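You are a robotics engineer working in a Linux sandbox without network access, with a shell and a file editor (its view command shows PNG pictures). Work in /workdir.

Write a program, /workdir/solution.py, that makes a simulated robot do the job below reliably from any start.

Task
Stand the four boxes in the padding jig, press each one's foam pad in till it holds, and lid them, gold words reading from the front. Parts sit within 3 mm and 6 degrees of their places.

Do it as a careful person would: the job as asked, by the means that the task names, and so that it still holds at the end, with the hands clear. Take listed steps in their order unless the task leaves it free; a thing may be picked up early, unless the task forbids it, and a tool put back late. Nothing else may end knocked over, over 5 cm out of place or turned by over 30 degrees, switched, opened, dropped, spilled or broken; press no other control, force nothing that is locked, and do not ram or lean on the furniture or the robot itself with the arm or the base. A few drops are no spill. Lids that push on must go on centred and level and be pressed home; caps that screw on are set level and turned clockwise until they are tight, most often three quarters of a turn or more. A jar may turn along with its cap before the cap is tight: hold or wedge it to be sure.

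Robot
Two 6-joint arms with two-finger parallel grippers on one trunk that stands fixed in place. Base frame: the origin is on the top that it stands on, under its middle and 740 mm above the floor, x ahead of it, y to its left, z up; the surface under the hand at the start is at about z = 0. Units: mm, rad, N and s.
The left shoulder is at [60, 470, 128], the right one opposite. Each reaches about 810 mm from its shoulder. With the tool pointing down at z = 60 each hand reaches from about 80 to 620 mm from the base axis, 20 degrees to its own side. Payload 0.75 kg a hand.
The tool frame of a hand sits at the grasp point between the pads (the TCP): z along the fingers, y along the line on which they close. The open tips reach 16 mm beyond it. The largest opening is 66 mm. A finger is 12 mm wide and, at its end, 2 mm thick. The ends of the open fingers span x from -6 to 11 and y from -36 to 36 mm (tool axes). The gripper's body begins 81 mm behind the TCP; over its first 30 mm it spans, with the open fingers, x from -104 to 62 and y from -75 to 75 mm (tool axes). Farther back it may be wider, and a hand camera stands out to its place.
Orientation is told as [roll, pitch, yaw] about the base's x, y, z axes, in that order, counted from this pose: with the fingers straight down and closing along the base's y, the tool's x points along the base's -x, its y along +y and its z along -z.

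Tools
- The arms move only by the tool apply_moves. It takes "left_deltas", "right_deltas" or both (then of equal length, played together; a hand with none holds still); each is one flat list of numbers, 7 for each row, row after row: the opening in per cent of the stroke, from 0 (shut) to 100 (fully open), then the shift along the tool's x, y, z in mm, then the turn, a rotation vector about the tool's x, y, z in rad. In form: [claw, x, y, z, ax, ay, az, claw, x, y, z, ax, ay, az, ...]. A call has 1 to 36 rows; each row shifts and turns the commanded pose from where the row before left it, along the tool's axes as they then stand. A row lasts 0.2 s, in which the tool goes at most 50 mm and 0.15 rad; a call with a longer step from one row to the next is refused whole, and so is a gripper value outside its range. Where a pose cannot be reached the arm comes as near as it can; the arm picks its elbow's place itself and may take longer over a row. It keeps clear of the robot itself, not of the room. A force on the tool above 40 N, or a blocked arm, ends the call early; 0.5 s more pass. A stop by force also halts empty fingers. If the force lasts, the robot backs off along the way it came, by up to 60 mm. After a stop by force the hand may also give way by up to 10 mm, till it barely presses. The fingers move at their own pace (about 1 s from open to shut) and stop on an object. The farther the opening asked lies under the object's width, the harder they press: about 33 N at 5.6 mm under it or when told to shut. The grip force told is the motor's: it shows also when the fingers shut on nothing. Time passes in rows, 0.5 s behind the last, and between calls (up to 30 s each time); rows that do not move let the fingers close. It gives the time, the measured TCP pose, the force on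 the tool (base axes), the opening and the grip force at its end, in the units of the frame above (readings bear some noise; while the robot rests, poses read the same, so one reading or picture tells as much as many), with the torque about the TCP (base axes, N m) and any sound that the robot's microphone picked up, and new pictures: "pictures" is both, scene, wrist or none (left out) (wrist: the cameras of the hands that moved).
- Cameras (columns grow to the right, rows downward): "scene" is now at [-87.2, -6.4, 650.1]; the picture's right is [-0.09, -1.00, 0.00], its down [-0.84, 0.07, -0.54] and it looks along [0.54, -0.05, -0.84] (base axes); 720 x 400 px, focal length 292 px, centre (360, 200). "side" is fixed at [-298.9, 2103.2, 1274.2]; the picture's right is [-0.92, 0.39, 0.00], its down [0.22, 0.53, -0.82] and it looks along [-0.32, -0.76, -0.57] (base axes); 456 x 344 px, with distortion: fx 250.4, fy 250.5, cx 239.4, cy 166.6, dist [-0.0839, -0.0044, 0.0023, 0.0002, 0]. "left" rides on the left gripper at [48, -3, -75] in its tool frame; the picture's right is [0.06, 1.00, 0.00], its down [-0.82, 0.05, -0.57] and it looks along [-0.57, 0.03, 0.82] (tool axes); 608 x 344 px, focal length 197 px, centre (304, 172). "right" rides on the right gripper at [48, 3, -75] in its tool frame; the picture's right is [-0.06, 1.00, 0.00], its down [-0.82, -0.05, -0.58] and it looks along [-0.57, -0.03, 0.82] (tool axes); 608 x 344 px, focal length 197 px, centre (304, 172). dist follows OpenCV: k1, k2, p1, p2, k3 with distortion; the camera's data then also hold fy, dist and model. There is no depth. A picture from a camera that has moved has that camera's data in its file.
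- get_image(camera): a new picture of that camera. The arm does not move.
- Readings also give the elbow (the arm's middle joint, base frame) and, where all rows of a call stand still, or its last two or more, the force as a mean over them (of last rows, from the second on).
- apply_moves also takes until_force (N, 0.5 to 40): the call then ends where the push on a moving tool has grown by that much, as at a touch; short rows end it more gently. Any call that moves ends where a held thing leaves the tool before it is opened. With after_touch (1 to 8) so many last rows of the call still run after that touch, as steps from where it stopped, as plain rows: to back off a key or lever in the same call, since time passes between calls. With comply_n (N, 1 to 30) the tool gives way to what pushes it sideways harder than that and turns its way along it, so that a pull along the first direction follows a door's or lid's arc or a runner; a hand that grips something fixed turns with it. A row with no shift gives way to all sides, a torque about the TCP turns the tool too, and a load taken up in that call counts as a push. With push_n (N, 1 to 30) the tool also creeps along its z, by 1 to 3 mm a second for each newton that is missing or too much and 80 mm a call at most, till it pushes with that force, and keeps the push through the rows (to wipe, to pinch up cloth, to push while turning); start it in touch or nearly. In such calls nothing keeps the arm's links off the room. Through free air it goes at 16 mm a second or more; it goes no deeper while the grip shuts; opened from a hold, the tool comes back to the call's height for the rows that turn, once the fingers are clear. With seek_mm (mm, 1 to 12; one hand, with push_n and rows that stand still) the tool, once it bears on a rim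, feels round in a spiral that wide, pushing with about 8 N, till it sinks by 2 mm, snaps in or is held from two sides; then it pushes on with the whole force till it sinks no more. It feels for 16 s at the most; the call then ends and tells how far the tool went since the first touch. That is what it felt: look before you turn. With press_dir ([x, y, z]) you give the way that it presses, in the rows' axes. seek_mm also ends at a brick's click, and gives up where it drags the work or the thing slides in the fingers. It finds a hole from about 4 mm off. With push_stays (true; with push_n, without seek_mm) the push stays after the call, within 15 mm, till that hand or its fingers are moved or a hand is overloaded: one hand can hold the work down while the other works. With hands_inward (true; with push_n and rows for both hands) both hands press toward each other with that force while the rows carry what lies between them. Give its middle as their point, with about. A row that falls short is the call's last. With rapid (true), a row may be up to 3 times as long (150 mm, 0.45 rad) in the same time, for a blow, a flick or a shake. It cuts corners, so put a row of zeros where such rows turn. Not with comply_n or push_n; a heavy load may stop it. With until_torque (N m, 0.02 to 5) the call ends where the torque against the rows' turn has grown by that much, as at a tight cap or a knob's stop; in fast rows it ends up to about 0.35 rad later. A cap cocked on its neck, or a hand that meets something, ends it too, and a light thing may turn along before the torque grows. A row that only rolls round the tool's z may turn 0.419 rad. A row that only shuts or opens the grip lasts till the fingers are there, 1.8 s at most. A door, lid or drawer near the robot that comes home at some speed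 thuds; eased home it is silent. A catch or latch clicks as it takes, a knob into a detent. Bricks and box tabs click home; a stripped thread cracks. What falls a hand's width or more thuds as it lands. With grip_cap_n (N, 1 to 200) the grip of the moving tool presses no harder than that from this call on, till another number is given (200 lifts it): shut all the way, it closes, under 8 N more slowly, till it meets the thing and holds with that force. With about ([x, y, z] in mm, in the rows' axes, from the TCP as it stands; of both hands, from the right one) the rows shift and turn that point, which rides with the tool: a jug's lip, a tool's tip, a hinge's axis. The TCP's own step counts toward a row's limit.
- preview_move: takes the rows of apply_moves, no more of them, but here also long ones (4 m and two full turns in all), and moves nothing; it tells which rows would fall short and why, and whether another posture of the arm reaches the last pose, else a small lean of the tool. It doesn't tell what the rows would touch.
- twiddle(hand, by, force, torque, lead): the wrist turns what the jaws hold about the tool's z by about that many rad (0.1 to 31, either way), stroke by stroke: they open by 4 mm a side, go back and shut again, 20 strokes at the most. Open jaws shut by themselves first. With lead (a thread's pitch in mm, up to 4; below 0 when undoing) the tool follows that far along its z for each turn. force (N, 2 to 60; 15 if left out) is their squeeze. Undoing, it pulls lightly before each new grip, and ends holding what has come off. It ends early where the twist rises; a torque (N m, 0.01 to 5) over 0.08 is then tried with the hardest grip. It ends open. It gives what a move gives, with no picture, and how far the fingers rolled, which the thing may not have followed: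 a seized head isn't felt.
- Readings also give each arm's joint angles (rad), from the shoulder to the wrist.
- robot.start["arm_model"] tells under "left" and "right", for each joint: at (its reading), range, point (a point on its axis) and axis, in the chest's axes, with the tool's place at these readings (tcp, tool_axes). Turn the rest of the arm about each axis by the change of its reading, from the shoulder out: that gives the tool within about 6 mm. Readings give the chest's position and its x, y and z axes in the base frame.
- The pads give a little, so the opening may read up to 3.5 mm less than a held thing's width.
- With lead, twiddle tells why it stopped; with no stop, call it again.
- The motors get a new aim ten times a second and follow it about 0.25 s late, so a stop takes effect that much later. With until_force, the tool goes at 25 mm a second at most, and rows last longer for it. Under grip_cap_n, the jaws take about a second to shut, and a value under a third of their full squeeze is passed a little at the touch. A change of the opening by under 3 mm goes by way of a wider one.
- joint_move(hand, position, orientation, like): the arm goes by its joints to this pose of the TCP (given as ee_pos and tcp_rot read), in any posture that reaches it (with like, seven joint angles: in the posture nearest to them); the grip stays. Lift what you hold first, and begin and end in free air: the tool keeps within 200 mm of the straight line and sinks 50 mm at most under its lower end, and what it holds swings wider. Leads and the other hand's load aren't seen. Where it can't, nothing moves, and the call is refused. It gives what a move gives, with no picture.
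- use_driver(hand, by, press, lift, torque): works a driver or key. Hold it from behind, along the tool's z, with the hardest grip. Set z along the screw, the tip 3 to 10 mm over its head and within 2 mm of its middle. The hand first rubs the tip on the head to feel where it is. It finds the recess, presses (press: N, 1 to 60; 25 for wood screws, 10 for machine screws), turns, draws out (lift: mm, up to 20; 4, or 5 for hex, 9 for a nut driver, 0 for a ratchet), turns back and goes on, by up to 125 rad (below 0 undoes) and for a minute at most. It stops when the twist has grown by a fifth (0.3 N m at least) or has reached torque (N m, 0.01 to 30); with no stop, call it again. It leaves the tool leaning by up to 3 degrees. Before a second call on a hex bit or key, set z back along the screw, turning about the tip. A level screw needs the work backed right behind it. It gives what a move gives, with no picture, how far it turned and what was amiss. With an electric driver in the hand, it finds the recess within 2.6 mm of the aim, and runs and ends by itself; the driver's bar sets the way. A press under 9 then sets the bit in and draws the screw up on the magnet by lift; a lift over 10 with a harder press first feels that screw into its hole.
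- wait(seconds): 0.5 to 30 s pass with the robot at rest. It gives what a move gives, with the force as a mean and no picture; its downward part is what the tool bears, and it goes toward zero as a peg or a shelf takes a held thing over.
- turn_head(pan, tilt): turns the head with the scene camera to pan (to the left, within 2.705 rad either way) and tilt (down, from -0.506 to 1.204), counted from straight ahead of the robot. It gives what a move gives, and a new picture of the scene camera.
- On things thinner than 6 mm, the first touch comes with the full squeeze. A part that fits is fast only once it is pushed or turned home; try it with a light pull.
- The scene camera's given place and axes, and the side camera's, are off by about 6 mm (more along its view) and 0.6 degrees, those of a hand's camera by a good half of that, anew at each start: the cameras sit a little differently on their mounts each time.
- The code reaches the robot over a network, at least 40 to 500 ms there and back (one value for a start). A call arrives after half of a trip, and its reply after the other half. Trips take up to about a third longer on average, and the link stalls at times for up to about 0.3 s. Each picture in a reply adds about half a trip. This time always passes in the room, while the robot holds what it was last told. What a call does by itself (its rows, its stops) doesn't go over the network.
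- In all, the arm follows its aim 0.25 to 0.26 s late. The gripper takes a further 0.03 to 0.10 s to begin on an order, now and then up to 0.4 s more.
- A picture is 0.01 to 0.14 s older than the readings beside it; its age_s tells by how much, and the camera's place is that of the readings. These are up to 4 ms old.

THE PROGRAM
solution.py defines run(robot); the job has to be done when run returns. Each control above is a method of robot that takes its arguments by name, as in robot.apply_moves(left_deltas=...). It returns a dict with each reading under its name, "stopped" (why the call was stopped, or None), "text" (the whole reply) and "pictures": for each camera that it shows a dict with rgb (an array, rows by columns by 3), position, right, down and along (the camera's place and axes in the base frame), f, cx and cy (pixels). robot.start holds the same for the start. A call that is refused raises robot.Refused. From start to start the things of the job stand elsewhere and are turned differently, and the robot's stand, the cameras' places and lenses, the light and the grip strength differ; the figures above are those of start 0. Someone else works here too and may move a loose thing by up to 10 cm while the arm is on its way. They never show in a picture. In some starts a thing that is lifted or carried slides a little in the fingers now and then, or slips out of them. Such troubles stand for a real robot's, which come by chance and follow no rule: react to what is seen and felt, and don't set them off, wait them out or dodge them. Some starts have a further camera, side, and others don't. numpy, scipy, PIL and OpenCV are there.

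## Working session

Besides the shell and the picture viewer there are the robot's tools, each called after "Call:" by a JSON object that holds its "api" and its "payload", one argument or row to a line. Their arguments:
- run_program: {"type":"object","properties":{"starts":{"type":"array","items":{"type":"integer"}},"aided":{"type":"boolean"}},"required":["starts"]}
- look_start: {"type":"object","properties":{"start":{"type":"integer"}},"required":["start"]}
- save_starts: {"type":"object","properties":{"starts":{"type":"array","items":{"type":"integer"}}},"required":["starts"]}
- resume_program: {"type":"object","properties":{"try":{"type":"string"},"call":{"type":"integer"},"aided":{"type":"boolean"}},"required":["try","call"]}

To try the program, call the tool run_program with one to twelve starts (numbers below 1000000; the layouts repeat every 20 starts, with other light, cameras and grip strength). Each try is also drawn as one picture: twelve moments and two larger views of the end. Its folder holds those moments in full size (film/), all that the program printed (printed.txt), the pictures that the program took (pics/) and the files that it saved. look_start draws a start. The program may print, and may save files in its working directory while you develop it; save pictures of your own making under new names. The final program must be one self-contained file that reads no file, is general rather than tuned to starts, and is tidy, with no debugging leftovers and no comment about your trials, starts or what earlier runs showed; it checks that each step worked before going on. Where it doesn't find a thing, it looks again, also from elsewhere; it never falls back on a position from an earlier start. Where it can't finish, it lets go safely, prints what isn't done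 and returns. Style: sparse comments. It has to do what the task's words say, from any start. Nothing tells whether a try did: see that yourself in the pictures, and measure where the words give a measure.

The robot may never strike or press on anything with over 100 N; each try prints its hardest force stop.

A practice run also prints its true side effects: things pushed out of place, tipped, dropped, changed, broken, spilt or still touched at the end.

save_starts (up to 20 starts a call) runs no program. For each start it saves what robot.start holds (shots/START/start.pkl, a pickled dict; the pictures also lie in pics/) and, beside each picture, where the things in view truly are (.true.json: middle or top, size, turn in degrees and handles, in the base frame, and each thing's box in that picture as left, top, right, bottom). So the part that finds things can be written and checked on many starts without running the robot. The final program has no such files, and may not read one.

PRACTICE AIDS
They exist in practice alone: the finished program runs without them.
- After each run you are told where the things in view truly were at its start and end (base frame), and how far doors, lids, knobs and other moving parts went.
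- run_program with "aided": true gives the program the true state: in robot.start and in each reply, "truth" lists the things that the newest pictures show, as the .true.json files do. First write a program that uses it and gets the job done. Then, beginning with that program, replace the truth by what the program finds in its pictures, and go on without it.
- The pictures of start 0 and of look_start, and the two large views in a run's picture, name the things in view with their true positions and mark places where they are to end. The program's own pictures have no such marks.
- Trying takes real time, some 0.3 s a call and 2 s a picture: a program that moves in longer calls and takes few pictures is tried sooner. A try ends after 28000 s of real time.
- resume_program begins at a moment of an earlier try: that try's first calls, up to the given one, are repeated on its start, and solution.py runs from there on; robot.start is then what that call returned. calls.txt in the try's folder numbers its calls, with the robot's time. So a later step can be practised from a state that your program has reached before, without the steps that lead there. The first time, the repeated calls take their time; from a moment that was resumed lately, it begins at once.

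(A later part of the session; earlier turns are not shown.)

```bash
cd /workdir; r=$(ls -d runs/* | tail -1); cat $r/log.txt | cut -c1-220
```

```text
mast -180 121.0 15 0.52 8 row 8 (row 8: the arm would meet the robot's body; short by 111.0 mm and
mast -135 94.0 33 0.53 6 row 6 (row 6: the arm would meet the robot's body; short by 84.0 mm and 
mast -90 103.0 28 0.53 5 row 5 (row 5: the arm would meet the robot's body; short by 93.0 mm and 
mast -45 96.0 34 0.53 5 row 5 (row 5: the arm would meet the robot's body; short by 86.0 mm and 
mast 0 79.0 21 0.53 5 row 5 (row 5: the arm would meet the robot's body; short by 69.0 mm and 
mast 45 95.0 33 0.53 5 row 5 (row 5: the arm would meet the robot's body; short by 85.0 mm and 
mast 90 103.0 28 -0.17 5 row 5 (row 5: the arm would meet the robot's body; short by 93.0 mm and 
mast 135 97.0 34 0.45 9 row 9 (row 9: the arm would meet the robot's body; short by 87.0 mm and 
mast -180 97.0 34 0.67 8 row 8 (row 8: the arm would meet the robot's body; short by 87.0 mm and 
mast -135 123.0 17 0.65 6 row 6 (row 6: the arm would meet the robot's body; short by 113.0 mm and
mast -90 94.0 33 0.68 5 row 5 (row 5: the arm would meet the robot's body; short by 84.0 mm and 
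mast -45 105.0 30 0.66 4 row 4 (row 4: the arm would meet the robot's body; short by 95.0 mm and 
mast 0 97.0 34 0.67 4 row 4 (row 4: the arm would meet the robot's body; short by 87.0 mm and 
mast 45 89.0 30 0.54 4 row 4 (row 4: the arm would meet the robot's body; short by 79.0 mm and 
mast 90 122.0 52 -1 5 row 5 (row 5: joint 6 at its end (1 is at the shoulder); short by 112.0 
mast 135 106.0 31 0.49 9 row 9 (row 9: the arm would meet the robot's body; short by 96.0 mm and 
base -180 178.0 102 0.28 8 row 8 (row 8: the arm would meet the robot's body; short by 168.0 mm and
base -135 178.0 103 0.28 6 row 6 (row 6: the arm would meet the robot's body; short by 168.0 mm and
base -90 175.0 101 0.28 5 row 5 (row 5: the arm would meet the robot's body; short by 165.0 mm and
base -45 137.0 75 0.16 4 row 4 (row 4: the arm would meet the robot's body; short by 127.0 mm and
base 0 178.0 104 0.28 4 row 4 (row 4: the arm would meet the robot's body; short by 168.0 mm and
base 45 178.0 103 0.28 4 row 4 (row 4: the arm would meet the robot's body; short by 168.0 mm and
base 90 173.0 98 0.27 5 row 5 (row 5: the arm would meet the robot's body; short by 163.0 mm and
```

```bash
cd /workdir; ls; ls dev; wc -l dev/p*_*.py
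```

```text
dev
lk.sh
mont.py
pics
runs
shots
solution.py
start0
view
__pycache__
build.py
fing.py
fing2.py
fing3.py
harness.py
jigmeasure.py
p1_base.py
p2_vision.py
p3_arm.py
p4_find.py
p5_hand.py
p6_bench.py
p7_job.py
p7_plan.py
p8_job.py
sol.py
t1.py
t10.py
t11.py
t12.py
t13.py
t2.py
t3.py
t4.py
t5.py
t6.py
t7.py
t8.py
t9.py
util.py
   71 dev/p1_base.py
  319 dev/p2_vision.py
   36 dev/p3_arm.py
  232 dev/p4_find.py
  208 dev/p5_hand.py
  138 dev/p6_bench.py
   66 dev/p7_job.py
  171 dev/p7_plan.py
  132 dev/p8_job.py
 1373 total
```

```bash
cd /workdir; cat dev/p1_base.py dev/p2_vision.py
```

```text
"""Stands four jewellery boxes in their jig, presses in the pads and puts on the lids."""
from itertools import product

import cv2
import numpy as np
from scipy.spatial.transform import Rotation

X, Y, Z = np.eye(3)
DEG = np.pi / 180
DOWN = np.diag([-1.0, 1.0, -1.0])

# Width, length, height. A lid's words stand upright toward its +y.
SIZES = {
    ('ring', 'box'): (50, 50, 34), ('earring', 'box'): (50, 80, 28),
    ('ring', 'pad'): (45, 45, 18), ('earring', 'pad'): (45, 75, 16),
    ('ring', 'lid'): (55.3, 55.3, 20), ('earring', 'lid'): (55.3, 85.3, 16),
    ('', 'jig'): (190, 194.2, 16),
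}
POCKETS = [('earring', -45, 39.5), ('earring', 45, 39.5), ('ring', -45, -52.3), ('ring', 45, -52.3)]
POCKET_PLAY = 4.3
POCKET_DEPTH = 8.0
WALL = 2.0


def unit(v):
    return v / np.linalg.norm(v, axis=-1, keepdims=True)


def turn(vector):
    return cv2.Rodrigues(np.asarray(vector, float))[0]


def turn_of(R):
    return Rotation.from_matrix(R).as_rotvec()


def frame(R=np.eye(3), p=(0, 0, 0)):
    T = np.eye(4)
    T[:3, :3], T[:3, 3] = R, p
    return T


def inv(T):
    return frame(T[:3, :3].T, -T[:3, :3].T @ T[:3, 3])


def carry(T, points):
    return np.asarray(points, float) @ T[:3, :3].T + T[:3, 3]


def shifted(T, d):
    return frame(T[:3, :3], T[:3, 3] + d)


def nudged(T, step):
    return frame(turn(step[3:]) @ T[:3, :3], T[:3, 3] + step[:3])


def gap(A, B):
    """The shift and the turn that take A to B."""
    return np.r_[B[:3, 3] - A[:3, 3], turn_of(B[:3, :3] @ A[:3, :3].T)]


def ramp(v, a, b):
    return np.clip((v - a) / (b - a), 0, 1)


def wrap(angle, period=2 * np.pi):
    return (angle + period / 2) % period - period / 2


# ---------------------------------------------------------------- models

RED, WOOD, DARK = range(3)
CORNERS = np.array([[x, y, z] for x in (-1, 1) for y in (-1, 1) for z in (-1, 1)], float)


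def edge_points(a, b, face1, face2, pocket=False, spacing=2.0):
    """Rows of: point, tangent, the normals of the two faces that meet there, pocket flag."""
    length = np.linalg.norm(b - a)
    t = np.linspace(1.5, length - 1.5, max(2, int(length / spacing))) / length
    rest = np.r_[(b - a) / length, face1, face2, pocket]
    return np.c_[a + t[:, None] * (b - a), np.tile(rest, (len(t), 1))]


def rim_points(centre, half, up, pocket=False):
    rows = []
    for across, along in ((X, Y), (Y, X)):
        for s in (-1, 1):
            mid = centre + s * across * (across[:2] @ half)
            reach = along * (along[:2] @ half)
            rows.append(edge_points(mid - reach, mid + reach, up, -s * across, pocket))
    return rows


class Part:
    def __init__(self, style, kind, pose):
        self.style, self.kind, self.pose = style, kind, pose
        self.size = np.array(SIZES[style, kind], float)
        self.half = h = self.size / 2
        self.colour = {'pad': DARK, 'jig': WOOD}.get(kind, RED)
        self.mouth = {'box': 1, 'lid': -1}.get(kind, 0)
        self.spread, self.basis = np.zeros(6), np.eye(3)
        self.held = False
        self.shown = self.found = 0.0
        self.slack, self.checked = 3.0, False
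        rows = []
        for i in range(3):
            e, f, g = np.roll(np.eye(3), -i, 0)
            for s in (-1, 1):
                for t in (-1, 1):
                    mid = (s * f + t * g) * h
                    rows.append(edge_points(mid - e * h, mid + e * h, s * f, t * g))
        self.solids = [(np.zeros(3), h)]
        if self.mouth:
            rows += rim_points(self.mouth * Z * h, h[:2] - WALL, self.mouth * Z)
            self.solids = [(n * (h - WALL / 2), h + abs(n) * (WALL / 2 - h))
                           for n in (X, -X, Y, -Y, -self.mouth * Z)]
        if kind == 'jig':
            for name, x, y in POCKETS:
                opening = (np.array(SIZES[name, 'box'][:2]) + POCKET_PLAY) / 2
                rows += rim_points(np.array([x, y, h[2]]), opening, Z, True)
        self.edges = np.vstack(rows)

    def __str__(self):
        return f'{self.style} {self.kind}'.strip()

    @property
    def p(self):
        return self.pose[:3, 3]

    @property
    def R(self):
        return self.pose[:3, :3]

    @property
    def upright(self):
        return self.R[2, 2] > 0.8

    def corners(self):
        return carry(self.pose, CORNERS * self.half)

    def distance(self, points):
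        d = abs(carry(inv(self.pose), points)) - self.half
        return np.linalg.norm(np.maximum(d, 0), axis=1) + np.minimum(d.max(1), 0)

    def hides(self, eye, points, grow):
        back = inv(self.pose)
        o = carry(back, eye)
        d = carry(back, points) - o
        d[abs(d) < 1e-9] = 1e-9
        hidden = np.zeros(len(points), bool)
        for centre, half in self.solids:
            a, b = (centre - half - grow - o) / d, (centre + half + grow - o) / d
            near, far = np.minimum(a, b).max(1), np.maximum(a, b).min(1)
            hidden |= (near < far) & (near > 0) & (near < 1)
        return hidden


class Fingers(Part):
    """The sharp edges of the open fingers, in the tool frame."""

    def __init__(self, pose, width):
        super().__init__('ring', 'pad', pose)
        self.solids, rows = [], []
        for s in (-1, 1):
            for a, b, out in (((9.7, 2, 12), (17.3, 17.8, -25), X), ((-2.7, -0.2, 8), (-19.3, 4.2, -40), -X)):
                a, b = (np.add(p, Y * width / 2) * (1, s, 1) for p in (a, b))
                sight = unit(np.array([48, 0, -75]) - a)
                out = unit(np.cross(sight, b - a)) * np.sign(np.cross(sight, b - a) @ (out + out[0] * s * Y))
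                rows.append(edge_points(a, b, out + 0.5 * sight, out - 0.5 * sight))
        self.edges = np.vstack(rows)


# ---------------------------------------------------------------- pictures

def sample(image, uv):
    uv = np.asarray(uv, np.float32) - np.float32(0.5)
    return cv2.remap(image, uv[..., 0], uv[..., 1], cv2.INTER_LINEAR, borderMode=cv2.BORDER_REPLICATE)


def colour_classes(rgb):
    """How red, how wooden (or golden) and how dark each pixel is."""
    r, g, b = cv2.split(rgb)
    red = ramp((r - g) / (r + g + 10), 0.2, 0.34) * ramp(r - g, 10, 22)
    wood = ramp((g - b) / (g + b + 10), 0.07, 0.13) * ramp(g - b, 8, 16) * ramp(r - g, -6, 4) * (1 - red)
    dark = ramp(np.maximum(np.maximum(r, g), b), 85, 55) * (1 - red) * (1 - wood)
    return cv2.merge([red, wood, dark])


class View:
    def __init__(self, picture):
        rgb = picture['rgb'].astype(np.float32)
        few = rgb[::4, ::4].reshape(-1, 3)
        top = few.max(1)
        grey = few[(top > 75) & (top < 240) & (few.min(1) > 0.74 * top)]
        if len(grey) > 200:
            tone = np.median(grey, 0)
            rgb = rgb * np.clip(150 / tone.mean(), 0.7, 1.4) * (tone.mean() / tone) ** 0.8
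        self.rgb = rgb.astype(np.float32)
        self.classes = colour_classes(cv2.GaussianBlur(self.rgb, (0, 0), 0.5))
        r, g, b = cv2.split(self.rgb)
        self.gold = ramp((g - b) / (r + 20), 0.04, 0.22) * ramp(r - b, 25, 50)
        self.f = picture['f']
        self.centre = np.array([picture['cx'], picture['cy']])
        self.shape = rgb.shape[:2]
        axes = np.stack([picture['right'], picture['down'], picture['along']], 1)
        self.pose = frame(Rotation.from_matrix(axes).as_matrix(), picture['position'])
        self.blind = np.zeros(self.shape, np.uint8)

    @property
    def eye(self):
        return self.pose[:3, 3]

    def project(self, points):
        c = (np.asarray(points, float) - self.eye) @ self.pose[:3, :3]
        return self.f * c[..., :2] / np.maximum(c[..., 2:], 1) + self.centre

    def rays(self, uv):
        xy = (np.asarray(uv, float) - self.centre) / self.f
        return np.concatenate([xy, np.ones_like(xy[..., :1])], -1) @ self.pose[:3, :3].T

    def on_plane(self, uv, z):
        d = self.rays(uv)
        return self.eye + d * (z - self.eye[2]) / np.minimum(d[..., 2:], -1e-3)

    def open_at(self, uv, margin=3):
        h, w = self.shape
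        inside = (uv > margin).all(1) & (uv < (w - margin, h - margin)).all(1)
        u, v = np.clip(uv, 0, (w - 1, h - 1)).astype(int).T
        return inside & (self.blind[v, u] == 0)

    def move(self, pose, parts):
        for part in parts:
            if part.held:
                part.pose = pose @ inv(self.pose) @ part.pose
        self.pose = pose


class Outline:
    """The points on a part's edges that a view should show, with their normals in the picture."""

    def __init__(self, view, part, others):
        e = part.edges
        points = carry(part.pose, e[:, :3])
        tangent, f1, f2 = (e[:, i:i + 3] @ part.R.T for i in (3, 6, 9))
        to_eye = unit(view.eye - points)
        c1, c2 = (f1 * to_eye).sum(1), (f2 * to_eye).sum(1)
        pocket = e[:, 12] > 0
        crease = (c1 > 0) & (c2 > 0) & ~pocket
        uv = view.project(points)
        keep = ((c1 > 0) | (c2 > 0)) & view.open_at(uv) & ((points - view.eye) @ view.pose[:3, 2] > 20)
        scale = view.f / np.linalg.norm(view.eye - points, axis=1)
        keep &= ~crease | (np.minimum(c1, c2) * part.size.min() * scale > 5)
        if part.mouth:
            on_rim = (e[:, 2] * part.mouth > part.half[2] - 0.1)
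            keep &= ~(crease & on_rim)
        if pocket.any():
            keep &= ~pocket | (scale > 0.6)
        index = np.flatnonzero(keep)
        for other in [part] + [o for o in others if o is not part]:
            if len(index) and not (other.kind == 'jig' and (other is part or part.held)):
                near_points = points[index] + to_eye[index] * (0.3 if other is part else 2.5)
                index = index[~other.hides(view.eye, near_points, -0.1 if other is part else 1.2)]
        self.part, self.local = part, e[index, :3]
        self.pocket, self.crease = pocket[index], crease[index]
        self.uv = uv[index]
        along = view.project(points[index] + tangent[index]) - self.uv
        self.weight = np.minimum(1, np.linalg.norm(along, axis=1) * 2 / 3)
        self.along = unit(along + 1e-9)
        self.normal = self.along[:, ::-1] * (1, -1)
        inward = -np.where(((c1 > c2) | pocket)[:, None], f2, f1)[index]
        side = ((view.project(points[index] + inward) - self.uv) * self.normal).sum(1)
        self.normal *= np.where(side > 0, -1, 1)[:, None]

    def search(self, view, reach):
        """For each point the nearest fitting edge along the normal: its offset and its quality."""
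        k = np.arange(-reach - 4, reach + 4.01, 0.5)
        line = self.uv[:, None] + k[None, :, None] * self.normal[:, None]
        rgb = sum(sample(view.rgb, line + s * self.along[:, None]) for s in (-1, 0, 1)) / 3
        classes = sample(view.classes, line)
        own = classes[..., self.part.colour]
        n = len(k)

        def at(a, px):
            return a[:, 8 + int(2 * px):n - 8 + int(2 * px)]

        light = rgb.sum(2) + 20
        step = at(light, -1) / at(light, 1) - 1
        both = at(own, -2) * at(own, 2)
        contrast = np.linalg.norm(at(rgb, -1.5) - at(rgb, 1.5), axis=2)
        fit = np.maximum(at(own, -1), at(own, -2)) * (1 - at(own, 2)) * ramp(contrast, 10, 30)
        if self.part.colour == WOOD:
            fit = fit * (1 - at(classes[..., RED], 2)) * (1 - at(classes[..., DARK], 2))
        even = ramp(abs(at(light, -1.5) / at(light, -4) - 1), 0.2, 0.06)
        fit = np.where(self.pocket[:, None], both * ramp(step, 0.03, 0.16) * even, fit)
        fit = np.where(self.crease[:, None], both * ramp(abs(step), 0.06, 0.3), fit)
        slope = np.linalg.norm(at(rgb, -0.5) - at(rgb, 0.5), axis=2)
        offsets = k[8:-8]
        merit = fit * np.sqrt(slope) * np.exp(-0.5 * (offsets / reach) ** 2)
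        best = merit.argmax(1)
        row = np.arange(len(best))
        window = best[:, None] + 8 + np.arange(-4, 5)
        profile = rgb[row[:, None], window]
        change = (np.diff(profile, axis=1) * (profile[:, -2] - profile[:, 1])[:, None]).sum(2)
        change = np.maximum(change - 0.25 * change.max(1, keepdims=True), 0) + 1e-9
        fine = change @ np.arange(-1.75, 1.8, 0.5) / change.sum(1)
        quality = fit[row, best] * np.where(self.crease, 0.3, np.where(self.pocket, 0.6, 1))
        return offsets[best] + fine, quality


def shift_scores(view, outlines, reach, stride):
    """How well the outlines match the colours for each shift of the picture."""
    steps = np.arange(-reach, reach + 0.1, stride)
    shifts = np.stack(np.meshgrid(steps, steps), -1).reshape(-1, 2)
    score = np.zeros(len(shifts))
    for o in outlines:
        use = np.flatnonzero(~o.pocket & ~o.crease)[::2]
        if len(use):
            mask = np.ascontiguousarray(view.classes[..., o.part.colour]) * (view.blind == 0)
            uv, n = o.uv[use, None] + shifts, max(1.5, stride) * o.normal[use, None]
            score += o.weight[use] @ np.maximum(sample(mask, uv - n) - sample(mask, uv + n), -0.3)
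    return shifts, score


def aim_view(view, parts, reach):
    """Turns the view till the standing parts roughly lie on their colours."""
    start, best = view.pose, (-np.inf, view.pose)
    for yaw in (0, -2.5 * DEG, 2.5 * DEG):
        view.move(nudged(start, np.r_[0, 0, 0, 0, 0, yaw]), parts)
        shifts, score = shift_scores(view, [Outline(view, p, parts) for p in parts if not p.held], reach, 2)
        score *= 1 - 0.15 * (shifts ** 2).sum(1) / reach ** 2 - abs(yaw)
        du, dv = shifts[score.argmax()] / view.f / 1.15
        if score.max() > best[0]:
            best = score.max(), view.pose @ frame(turn([dv, -du, 0]))
    view.move(best[1], parts)


def fit_edges(view, parts, spread, reaches=(6, 4, 2.5, 2), only=None):
    """Fits the view's pose (within spread) and those of the parts (within theirs) to the edges.

    Leaves in each part how much of its outline was looked for, and the share that was found.
    """
    used = parts if only is None else only
    prior = np.concatenate([spread] + [p.spread for p in used])
    free = prior > 0
    moved = np.zeros(len(prior))
    for reach in reaches:
        found = []
        for i, part in enumerate(used):
            o = Outline(view, part, parts)
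            part.shown, part.found = 0.0, 0.0
            if len(o.uv) > 3:
                offset, quality = o.search(view, reach)
                found.append((i, o, o.uv + offset[:, None] * o.normal, quality))
        for _ in range(3):
            H = np.diag(1 / np.maximum(prior, 1e-6) ** 2)
            g = -H @ moved
            for i, o, target, quality in found:
                part = o.part
                points = carry(part.pose, o.local)
                c = (points - view.eye) @ view.pose[:3, :3]
                miss = ((target - view.project(points)) * o.normal).sum(1)
                a = np.c_[o.normal, -(o.normal * c[:, :2]).sum(1) / c[:, 2]] * view.f / c[:, 2:]
                a = a @ view.pose[:3, :3].T
                J = np.c_[-a, -np.cross(points - view.eye, a), a @ part.basis,
                          np.cross(points - part.p, a) @ part.basis]
                J[:, :6] *= not part.held
                w = o.weight * quality / (1 + (miss / (0.3 * reach)) ** 2) ** 2
                where = np.r_[0:6, 6 * i + 6:6 * i + 12]
                H[np.ix_(where, where)] += (J.T * w) @ J
                g[where] += (J.T * w) @ miss
                plain = o.weight * ~o.crease * ~o.pocket
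                part.shown = plain.sum()
                part.found = plain @ ((abs(miss) < 1.2) & (quality > 0.3)) / max(part.shown, 1e-6)
            step = np.zeros(len(prior))
            covariance = np.linalg.inv(H[np.ix_(free, free)])
            step[free] = covariance @ g[free]
            moved += step
            for i, part in enumerate(used):
                part.pose = nudged(part.pose, (step[6 * i + 6:6 * i + 12].reshape(2, 3) @ part.basis.T).ravel())
            view.move(nudged(view.pose, step[:6]), parts)
    doubt = np.zeros(len(prior))
    doubt[free] = np.sqrt(np.diag(covariance))
    view.doubt = doubt[:6]
    for i, part in enumerate(used):
        part.doubt = doubt[6 * i + 6:6 * i + 12]
    view.found = found
```

```bash
cd /workdir; cat dev/p3_arm.py dev/p4_find.py
```

```text
# ---------------------------------------------------------------- kinematics

JOINTS = [0, 1, 3, 4, 5, 6]


class Chain:
    def __init__(self, model, chest):
        self.at, self.limits, self.points, self.axes = (
            np.array(model[key], float)[JOINTS] for key in ('at', 'range', 'point', 'axis'))
        self.axes = unit(self.axes)
        self.tool = frame(Rotation.from_matrix(np.array(model['tool_axes']).T).as_matrix(), model['tcp'])
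        self.chest = chest

    def forward(self, q):
        T, axes, points = self.chest, [], []
        for axis, point, angle in zip(self.axes, self.points, q - self.at):
            axes.append(T[:3, :3] @ axis)
            points.append(carry(T, point))
            R = turn(axis * angle)
            T = T @ frame(R, point - R @ point)
        T = T @ self.tool
        return T, np.c_[np.cross(axes, T[:3, 3] - points), axes].T, np.array(points)

    def inverse(self, goal, q):
        """The joint angles near q for a pose, and the error that is left (mm)."""
        weights = np.r_[1, 1, 1, 200, 200, 200]
        for _ in range(40):
            T, J, _ = self.forward(q)
            error, J = gap(T, goal) * weights, J * weights[:, None]
            if np.linalg.norm(error) < 0.02:
                break
            step = np.linalg.solve(J.T @ J + 9 * np.eye(6), J.T @ error)
            q = np.clip(q + step * min(1, 0.4 / abs(step).max()), *self.limits.T)
        return q, np.linalg.norm(error)


# ---------------------------------------------------------------- finding things

LINING_DEPTH = 12.0
BENCH = ((55, 600), (-530, 530))


def rests(style, kind):
    """The ways a part can lie: its tilt, and the yaw after which it looks the same."""
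    flat = np.pi / 2 if style == 'ring' else np.pi
    ways = [(np.eye(3), flat)]
    if kind != 'pad':
        ways.append((turn(Y * np.pi), flat))
    ways.append((turn(Y * np.pi / 2), np.pi if kind == 'pad' else 2 * np.pi))
    if (style, kind) == ('earring', 'box'):
        ways.append((turn(X * np.pi / 2), 2 * np.pi))
    return ways


def lying(part, R, xy):
    return frame(R, (xy[0], xy[1], abs(R[2]) @ part.half))


def fill(view, points, origin, size, fine=3):
    image = np.zeros((size[1] * fine, size[0] * fine), np.uint8)
    uv = np.clip(((view.project(points) - origin) * fine - 0.5) * 8, -1e6, 1e6)
    cv2.fillConvexPoly(image, cv2.convexHull(uv.astype(np.int32)), 255, cv2.LINE_8, 3)
    return image


def sketch(view, part, origin, size):
    """The part's silhouette in a window of the picture, and where in it its own colour shows."""
    whole = own = fill(view, part.corners(), origin, size)
    if part.mouth and carry(inv(part.pose), view.eye)[2] * part.mouth > part.half[2]:
        square = CORNERS[::2] * np.r_[part.half[:2] - WALL, 0]
        rim, lining = (fill(view, carry(part.pose, square + Z * part.mouth * (part.half[2] - depth)), origin, size)
                       for depth in (0, LINING_DEPTH))
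        face = fill(view, part.corners()[CORNERS[:, 2] == part.mouth], origin, size)
        own = np.where(face, 150, whole).astype(np.uint8) & ~(rim & lining)
    return [cv2.resize(m, tuple(size), interpolation=cv2.INTER_AREA).astype(np.float32) / 255 for m in (whole, own)]


def window(image, origin, size):
    shift = np.float32([[1, 0, -origin[0]], [0, 1, -origin[1]]])
    return cv2.warpAffine(image, shift, tuple(size), flags=cv2.INTER_NEAREST)


def box_round(uv, margin):
    origin = np.floor(uv.min(0) - margin).astype(int)
    return origin, (np.ceil(uv.max(0) + margin).astype(int) - origin).tolist()


def read_marks(view, part):
    """How well a lid's print, or a pad's slit or holes, fit for each way the part may be turned."""
    x, y = np.meshgrid(np.arange(-21, 21.1, 0.5), np.arange(-21, 21.1, 0.5))
    scores = []
    for quarter in range(0, 4, 1 if part.style == 'ring' else 2):
        pose = part.pose @ frame(turn(Z * quarter * np.pi / 2))
        uv = view.project(carry(pose, np.stack([x, y, 0 * x + part.half[2]], -1)))
        shown = view.open_at(uv.reshape(-1, 2), 0).reshape(x.shape)
        if part.kind == 'lid':
            seen = sample(view.gold, uv)
            mark = (np.hypot(x, y - 10.5) < 5.5) | ((abs(x) < 15) & (abs(y + 6.5) < 3.5))
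        else:
            light = soften(sample(view.rgb, uv).mean(2))
            seen = 1 - light / cv2.morphologyEx(light + 1e-3, cv2.MORPH_CLOSE, np.ones((13, 13)))
            slit, holes = (abs(x) < 13) & (abs(y) < 1.6), np.hypot(abs(x) - 11, abs(y) - 18) < 2
            mark = slit if part.style == 'ring' else holes
        fits = (shown & mark).sum() > 0.4 * mark.sum()
        scores.append((np.corrcoef(seen[shown] + 1e-9 * x[shown], mark[shown])[0, 1] if fits else 0, pose))
    return max(scores, key=lambda s: s[0])


def soften(image):
    return cv2.GaussianBlur(image, (0, 0), 0.7)


def likeness(view, part, shown, usable):
    """How much of its colour in the picture the part explains, and how much it should."""
    origin, size = box_round(view.project(part.corners()), 4)
    whole, own = sketch(view, part, origin, size)
    own = soften(own)
    seen, usable = window(shown, origin, size), window(usable, origin, size)
    halo = cv2.dilate(whole, np.ones((5, 5))) * (1 - own) ** 2
    if own.sum() < 0.75 * whole.sum():
        own *= np.clip((usable * own * seen).sum() / ((usable * own ** 2).sum() + 1e-6), 0.7, 1.3)
    score = (usable * (own * (2 * seen - own) - 0.3 * halo * seen ** 2)).sum()
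    if part.colour == RED:
        pixel = np.linalg.norm(part.p - view.eye) / view.f
        gold = (window(view.gold, origin, size) * cv2.erode(whole, np.ones((5, 5)))).sum() * pixel ** 2
        if (gold > 30) != (part.kind == 'lid' and part.R[2, 2] > 0.9):
            score *= 0.6
    return score, (usable * own ** 2).sum() + 1e-6


def best_part(view, shown, usable, blob, kinds, others):
    """The part that best explains a blob of colour, or None."""
    uv = np.argwhere(blob)[:, ::-1] + 0.5
    middle = view.on_plane(uv.mean(0), 15)
    guesses = []
    for style, kind in kinds:
        part = Part(style, kind, np.eye(4))
        for tilt, period in rests(style, kind):
            tries = []
            for yaw in np.arange(0, period - 0.01, 10 * DEG):
                part.pose = lying(part, turn(Z * yaw) @ tilt, middle)
                origin, size = box_round(view.project(part.corners()), 3)
                whole, own = sketch(view, part, origin, size)
                own = soften(own)
                corner, span = box_round(uv, np.array(size) * 0.6)
                halo = cv2.dilate(whole, np.ones((5, 5))) * (1 - own) ** 2
                seen, use = window(shown, corner, span), window(usable, corner, span)
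                score = (cv2.matchTemplate(seen * use, 2 * own - 0.3 * halo, cv2.TM_CCORR)
                         - cv2.matchTemplate(use, own ** 2, cv2.TM_CCORR))
                _, top, _, place = cv2.minMaxLoc(score)
                xy = view.on_plane(view.project(part.p) + corner + place - origin, part.p[2])
                tries.append((top, style, kind, lying(part, part.R, xy)))
            guesses += sorted(tries, key=lambda g: -g[0])[:3 if period > 4 else 1]
    best, top = None, max(g[0] for g in guesses)
    for score, style, kind, pose in guesses:
        if score > max(0.6 * top, 0):
            part = Part(style, kind, pose)
            part.spread = np.array([6, 6, 0, 0, 0, 0.15])
            rough = likeness(view, part, shown, usable)
            fit_edges(view, others + [part], np.zeros(6), (3, 2), [part])
            score, area = likeness(view, part, shown, usable)
            if score < 0.9 * rough[0]:
                part.pose, (score, area) = pose, rough
            part.match = score / area
            part.score = score * (1 if part.R[2, 2] > 0.9 or kind == 'box' else 0.85)
            if best is None or part.score > best.score:
                best = part
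    return best


def bench_mask(view):
    h, w = view.shape
    p = view.on_plane(np.stack(np.meshgrid(np.arange(w) + 0.5, np.arange(h) + 0.5), -1), 10)
    (x0, x1), (y0, y1) = BENCH
    return p, (p[..., 0] > x0) & (p[..., 0] < x1) & (p[..., 1] > y0) & (p[..., 1] < y1) & (view.blind == 0)


def blobs(mask):
    count, labels, stats, _ = cv2.connectedComponentsWithStats(mask.astype(np.uint8))
    return [labels == i for i in 1 + np.argsort(-stats[1:, cv2.CC_STAT_AREA])[:8]]


def find_jig(view):
    ground, bench = bench_mask(view)
    wood = ((view.classes[..., WOOD] > 0.5) & bench).astype(np.uint8)
    for blob in blobs(cv2.morphologyEx(wood, cv2.MORPH_OPEN, np.ones((3, 3)))):
        centre, sides, angle = cv2.minAreaRect(ground[blob][:, :2].astype(np.float32))
        if 165 < min(sides) and max(sides) < 235:
            jig = Part('', 'jig', np.eye(4))
            jig.pose = lying(jig, turn(Z * (wrap(angle * DEG, np.pi / 2) - np.pi / 2)), centre)
            jig.spread = np.array([10, 10, 0, 0, 0, 0.1])
            fit_edges(view, [jig], np.zeros(6), (5, 3, 2))
            if jig.found > 0.5:
                return jig
    return None


class Leaflet:
    """The sheet that leans behind the jig: a wedge, with x from its foot backward."""
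    HALF_WIDTH, HEIGHT, DEPTH, LEAN = 210, 265, 195, 0.5

    def __init__(self, pose):
        self.pose = pose

    def corners(self):
        return carry(self.pose, [(x, s * (self.HALF_WIDTH + 8), z) for s in (-1, 1) for x, z in
                                 ((-3, 0), (self.HEIGHT * self.LEAN, self.HEIGHT + 15), (self.DEPTH, 0))])

    def distance(self, points):
        x, y, z = carry(inv(self.pose), points).T
        return np.max([(z * self.LEAN - x) * 0.9, abs(y) - self.HALF_WIDTH, z - self.HEIGHT, x - self.DEPTH], 0)


def find_leaflet(view):
    """Looks for the pale sheet's outline."""
    light = soften(view.rgb.min(2))
    w, h, lean = Leaflet.HALF_WIDTH, Leaflet.HEIGHT, Leaflet.LEAN
    up = unit(np.array([lean, 0, 1]))
    rim = [(Y * y, up) for y in np.linspace(15 - w, w - 15, 16)]
    rim += [(np.array([z * lean, s * w, z]), -s * Y) for s in (-1, 1) for z in np.linspace(10, h - 10, 12)]
    points, inward = np.array(rim).transpose(1, 0, 2)
    places = np.stack(np.meshgrid(np.arange(380, 600, 4.0), np.arange(-300, 300, 5.0), [0]), -1).reshape(-1, 1, 3)
    best = 0.4, None
    for yaw in np.arange(-20, 20.1, 2) * DEG:
        R = turn(Z * yaw)
        inner, outer = (sample(light, view.project(places + (points + s * inward) @ R.T)) for s in (5, -7))
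        score = np.clip((inner - outer) / 25, -1, 1).mean(1)
        if score.max() > best[0]:
            best = score.max(), Leaflet(frame(R, places[score.argmax(), 0]))
    return best[1]


def find_parts(view, known, leaflet):
    """The boxes, lids and pads that lie on the bench in a view, besides the known ones."""
    ground, bench = bench_mask(view)
    h, w = view.shape
    r, g, b = cv2.split(view.rgb)
    red = ramp((r - g) / (r + g + 10), 0.03, 0.42) * ramp((g - b) / (abs(r - g) + 1), 0.8, 0.3)
    red = np.maximum(red, np.minimum(cv2.morphologyEx(red, cv2.MORPH_CLOSE, np.ones((7, 7))), 3 * view.gold))
    usable = (view.blind == 0).astype(np.float32)
    if leaflet:
        bench &= fill(view, leaflet.corners(), (0, 0), (w, h), 1) == 0
    for part in known:
        if part.kind != 'jig':
            usable *= 1 - sketch(view, part, (0, 0), (w, h))[0]
    found = []
    for shown, names in ((red, ('box', 'lid')), (view.classes[..., DARK], ('pad',))):
        kinds = [key for key in SIZES if key[1] in names]
        shown = soften(shown)
        left = (shown > 0.2) & bench
        while True:
            left &= cv2.erode(usable, np.ones((3, 3))) > 0.7
            blob = next(iter(blobs(left)), None)
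            if blob is None or blob.sum() < 60:
                break
            part = None
            if np.ptp(ground[blob], axis=0).max() < 280:
                part = best_part(view, shown, usable, blob, kinds, known + found)
            before = left.sum()
            if part and part.match > 0.55 and (part.colour == RED or part.found > 0.6):
                found.append(part)
                usable *= 1 - sketch(view, part, (0, 0), (w, h))[0]
                left &= usable > 0.7
            if left.sum() == before:
                left[blob] = False
    return found
```

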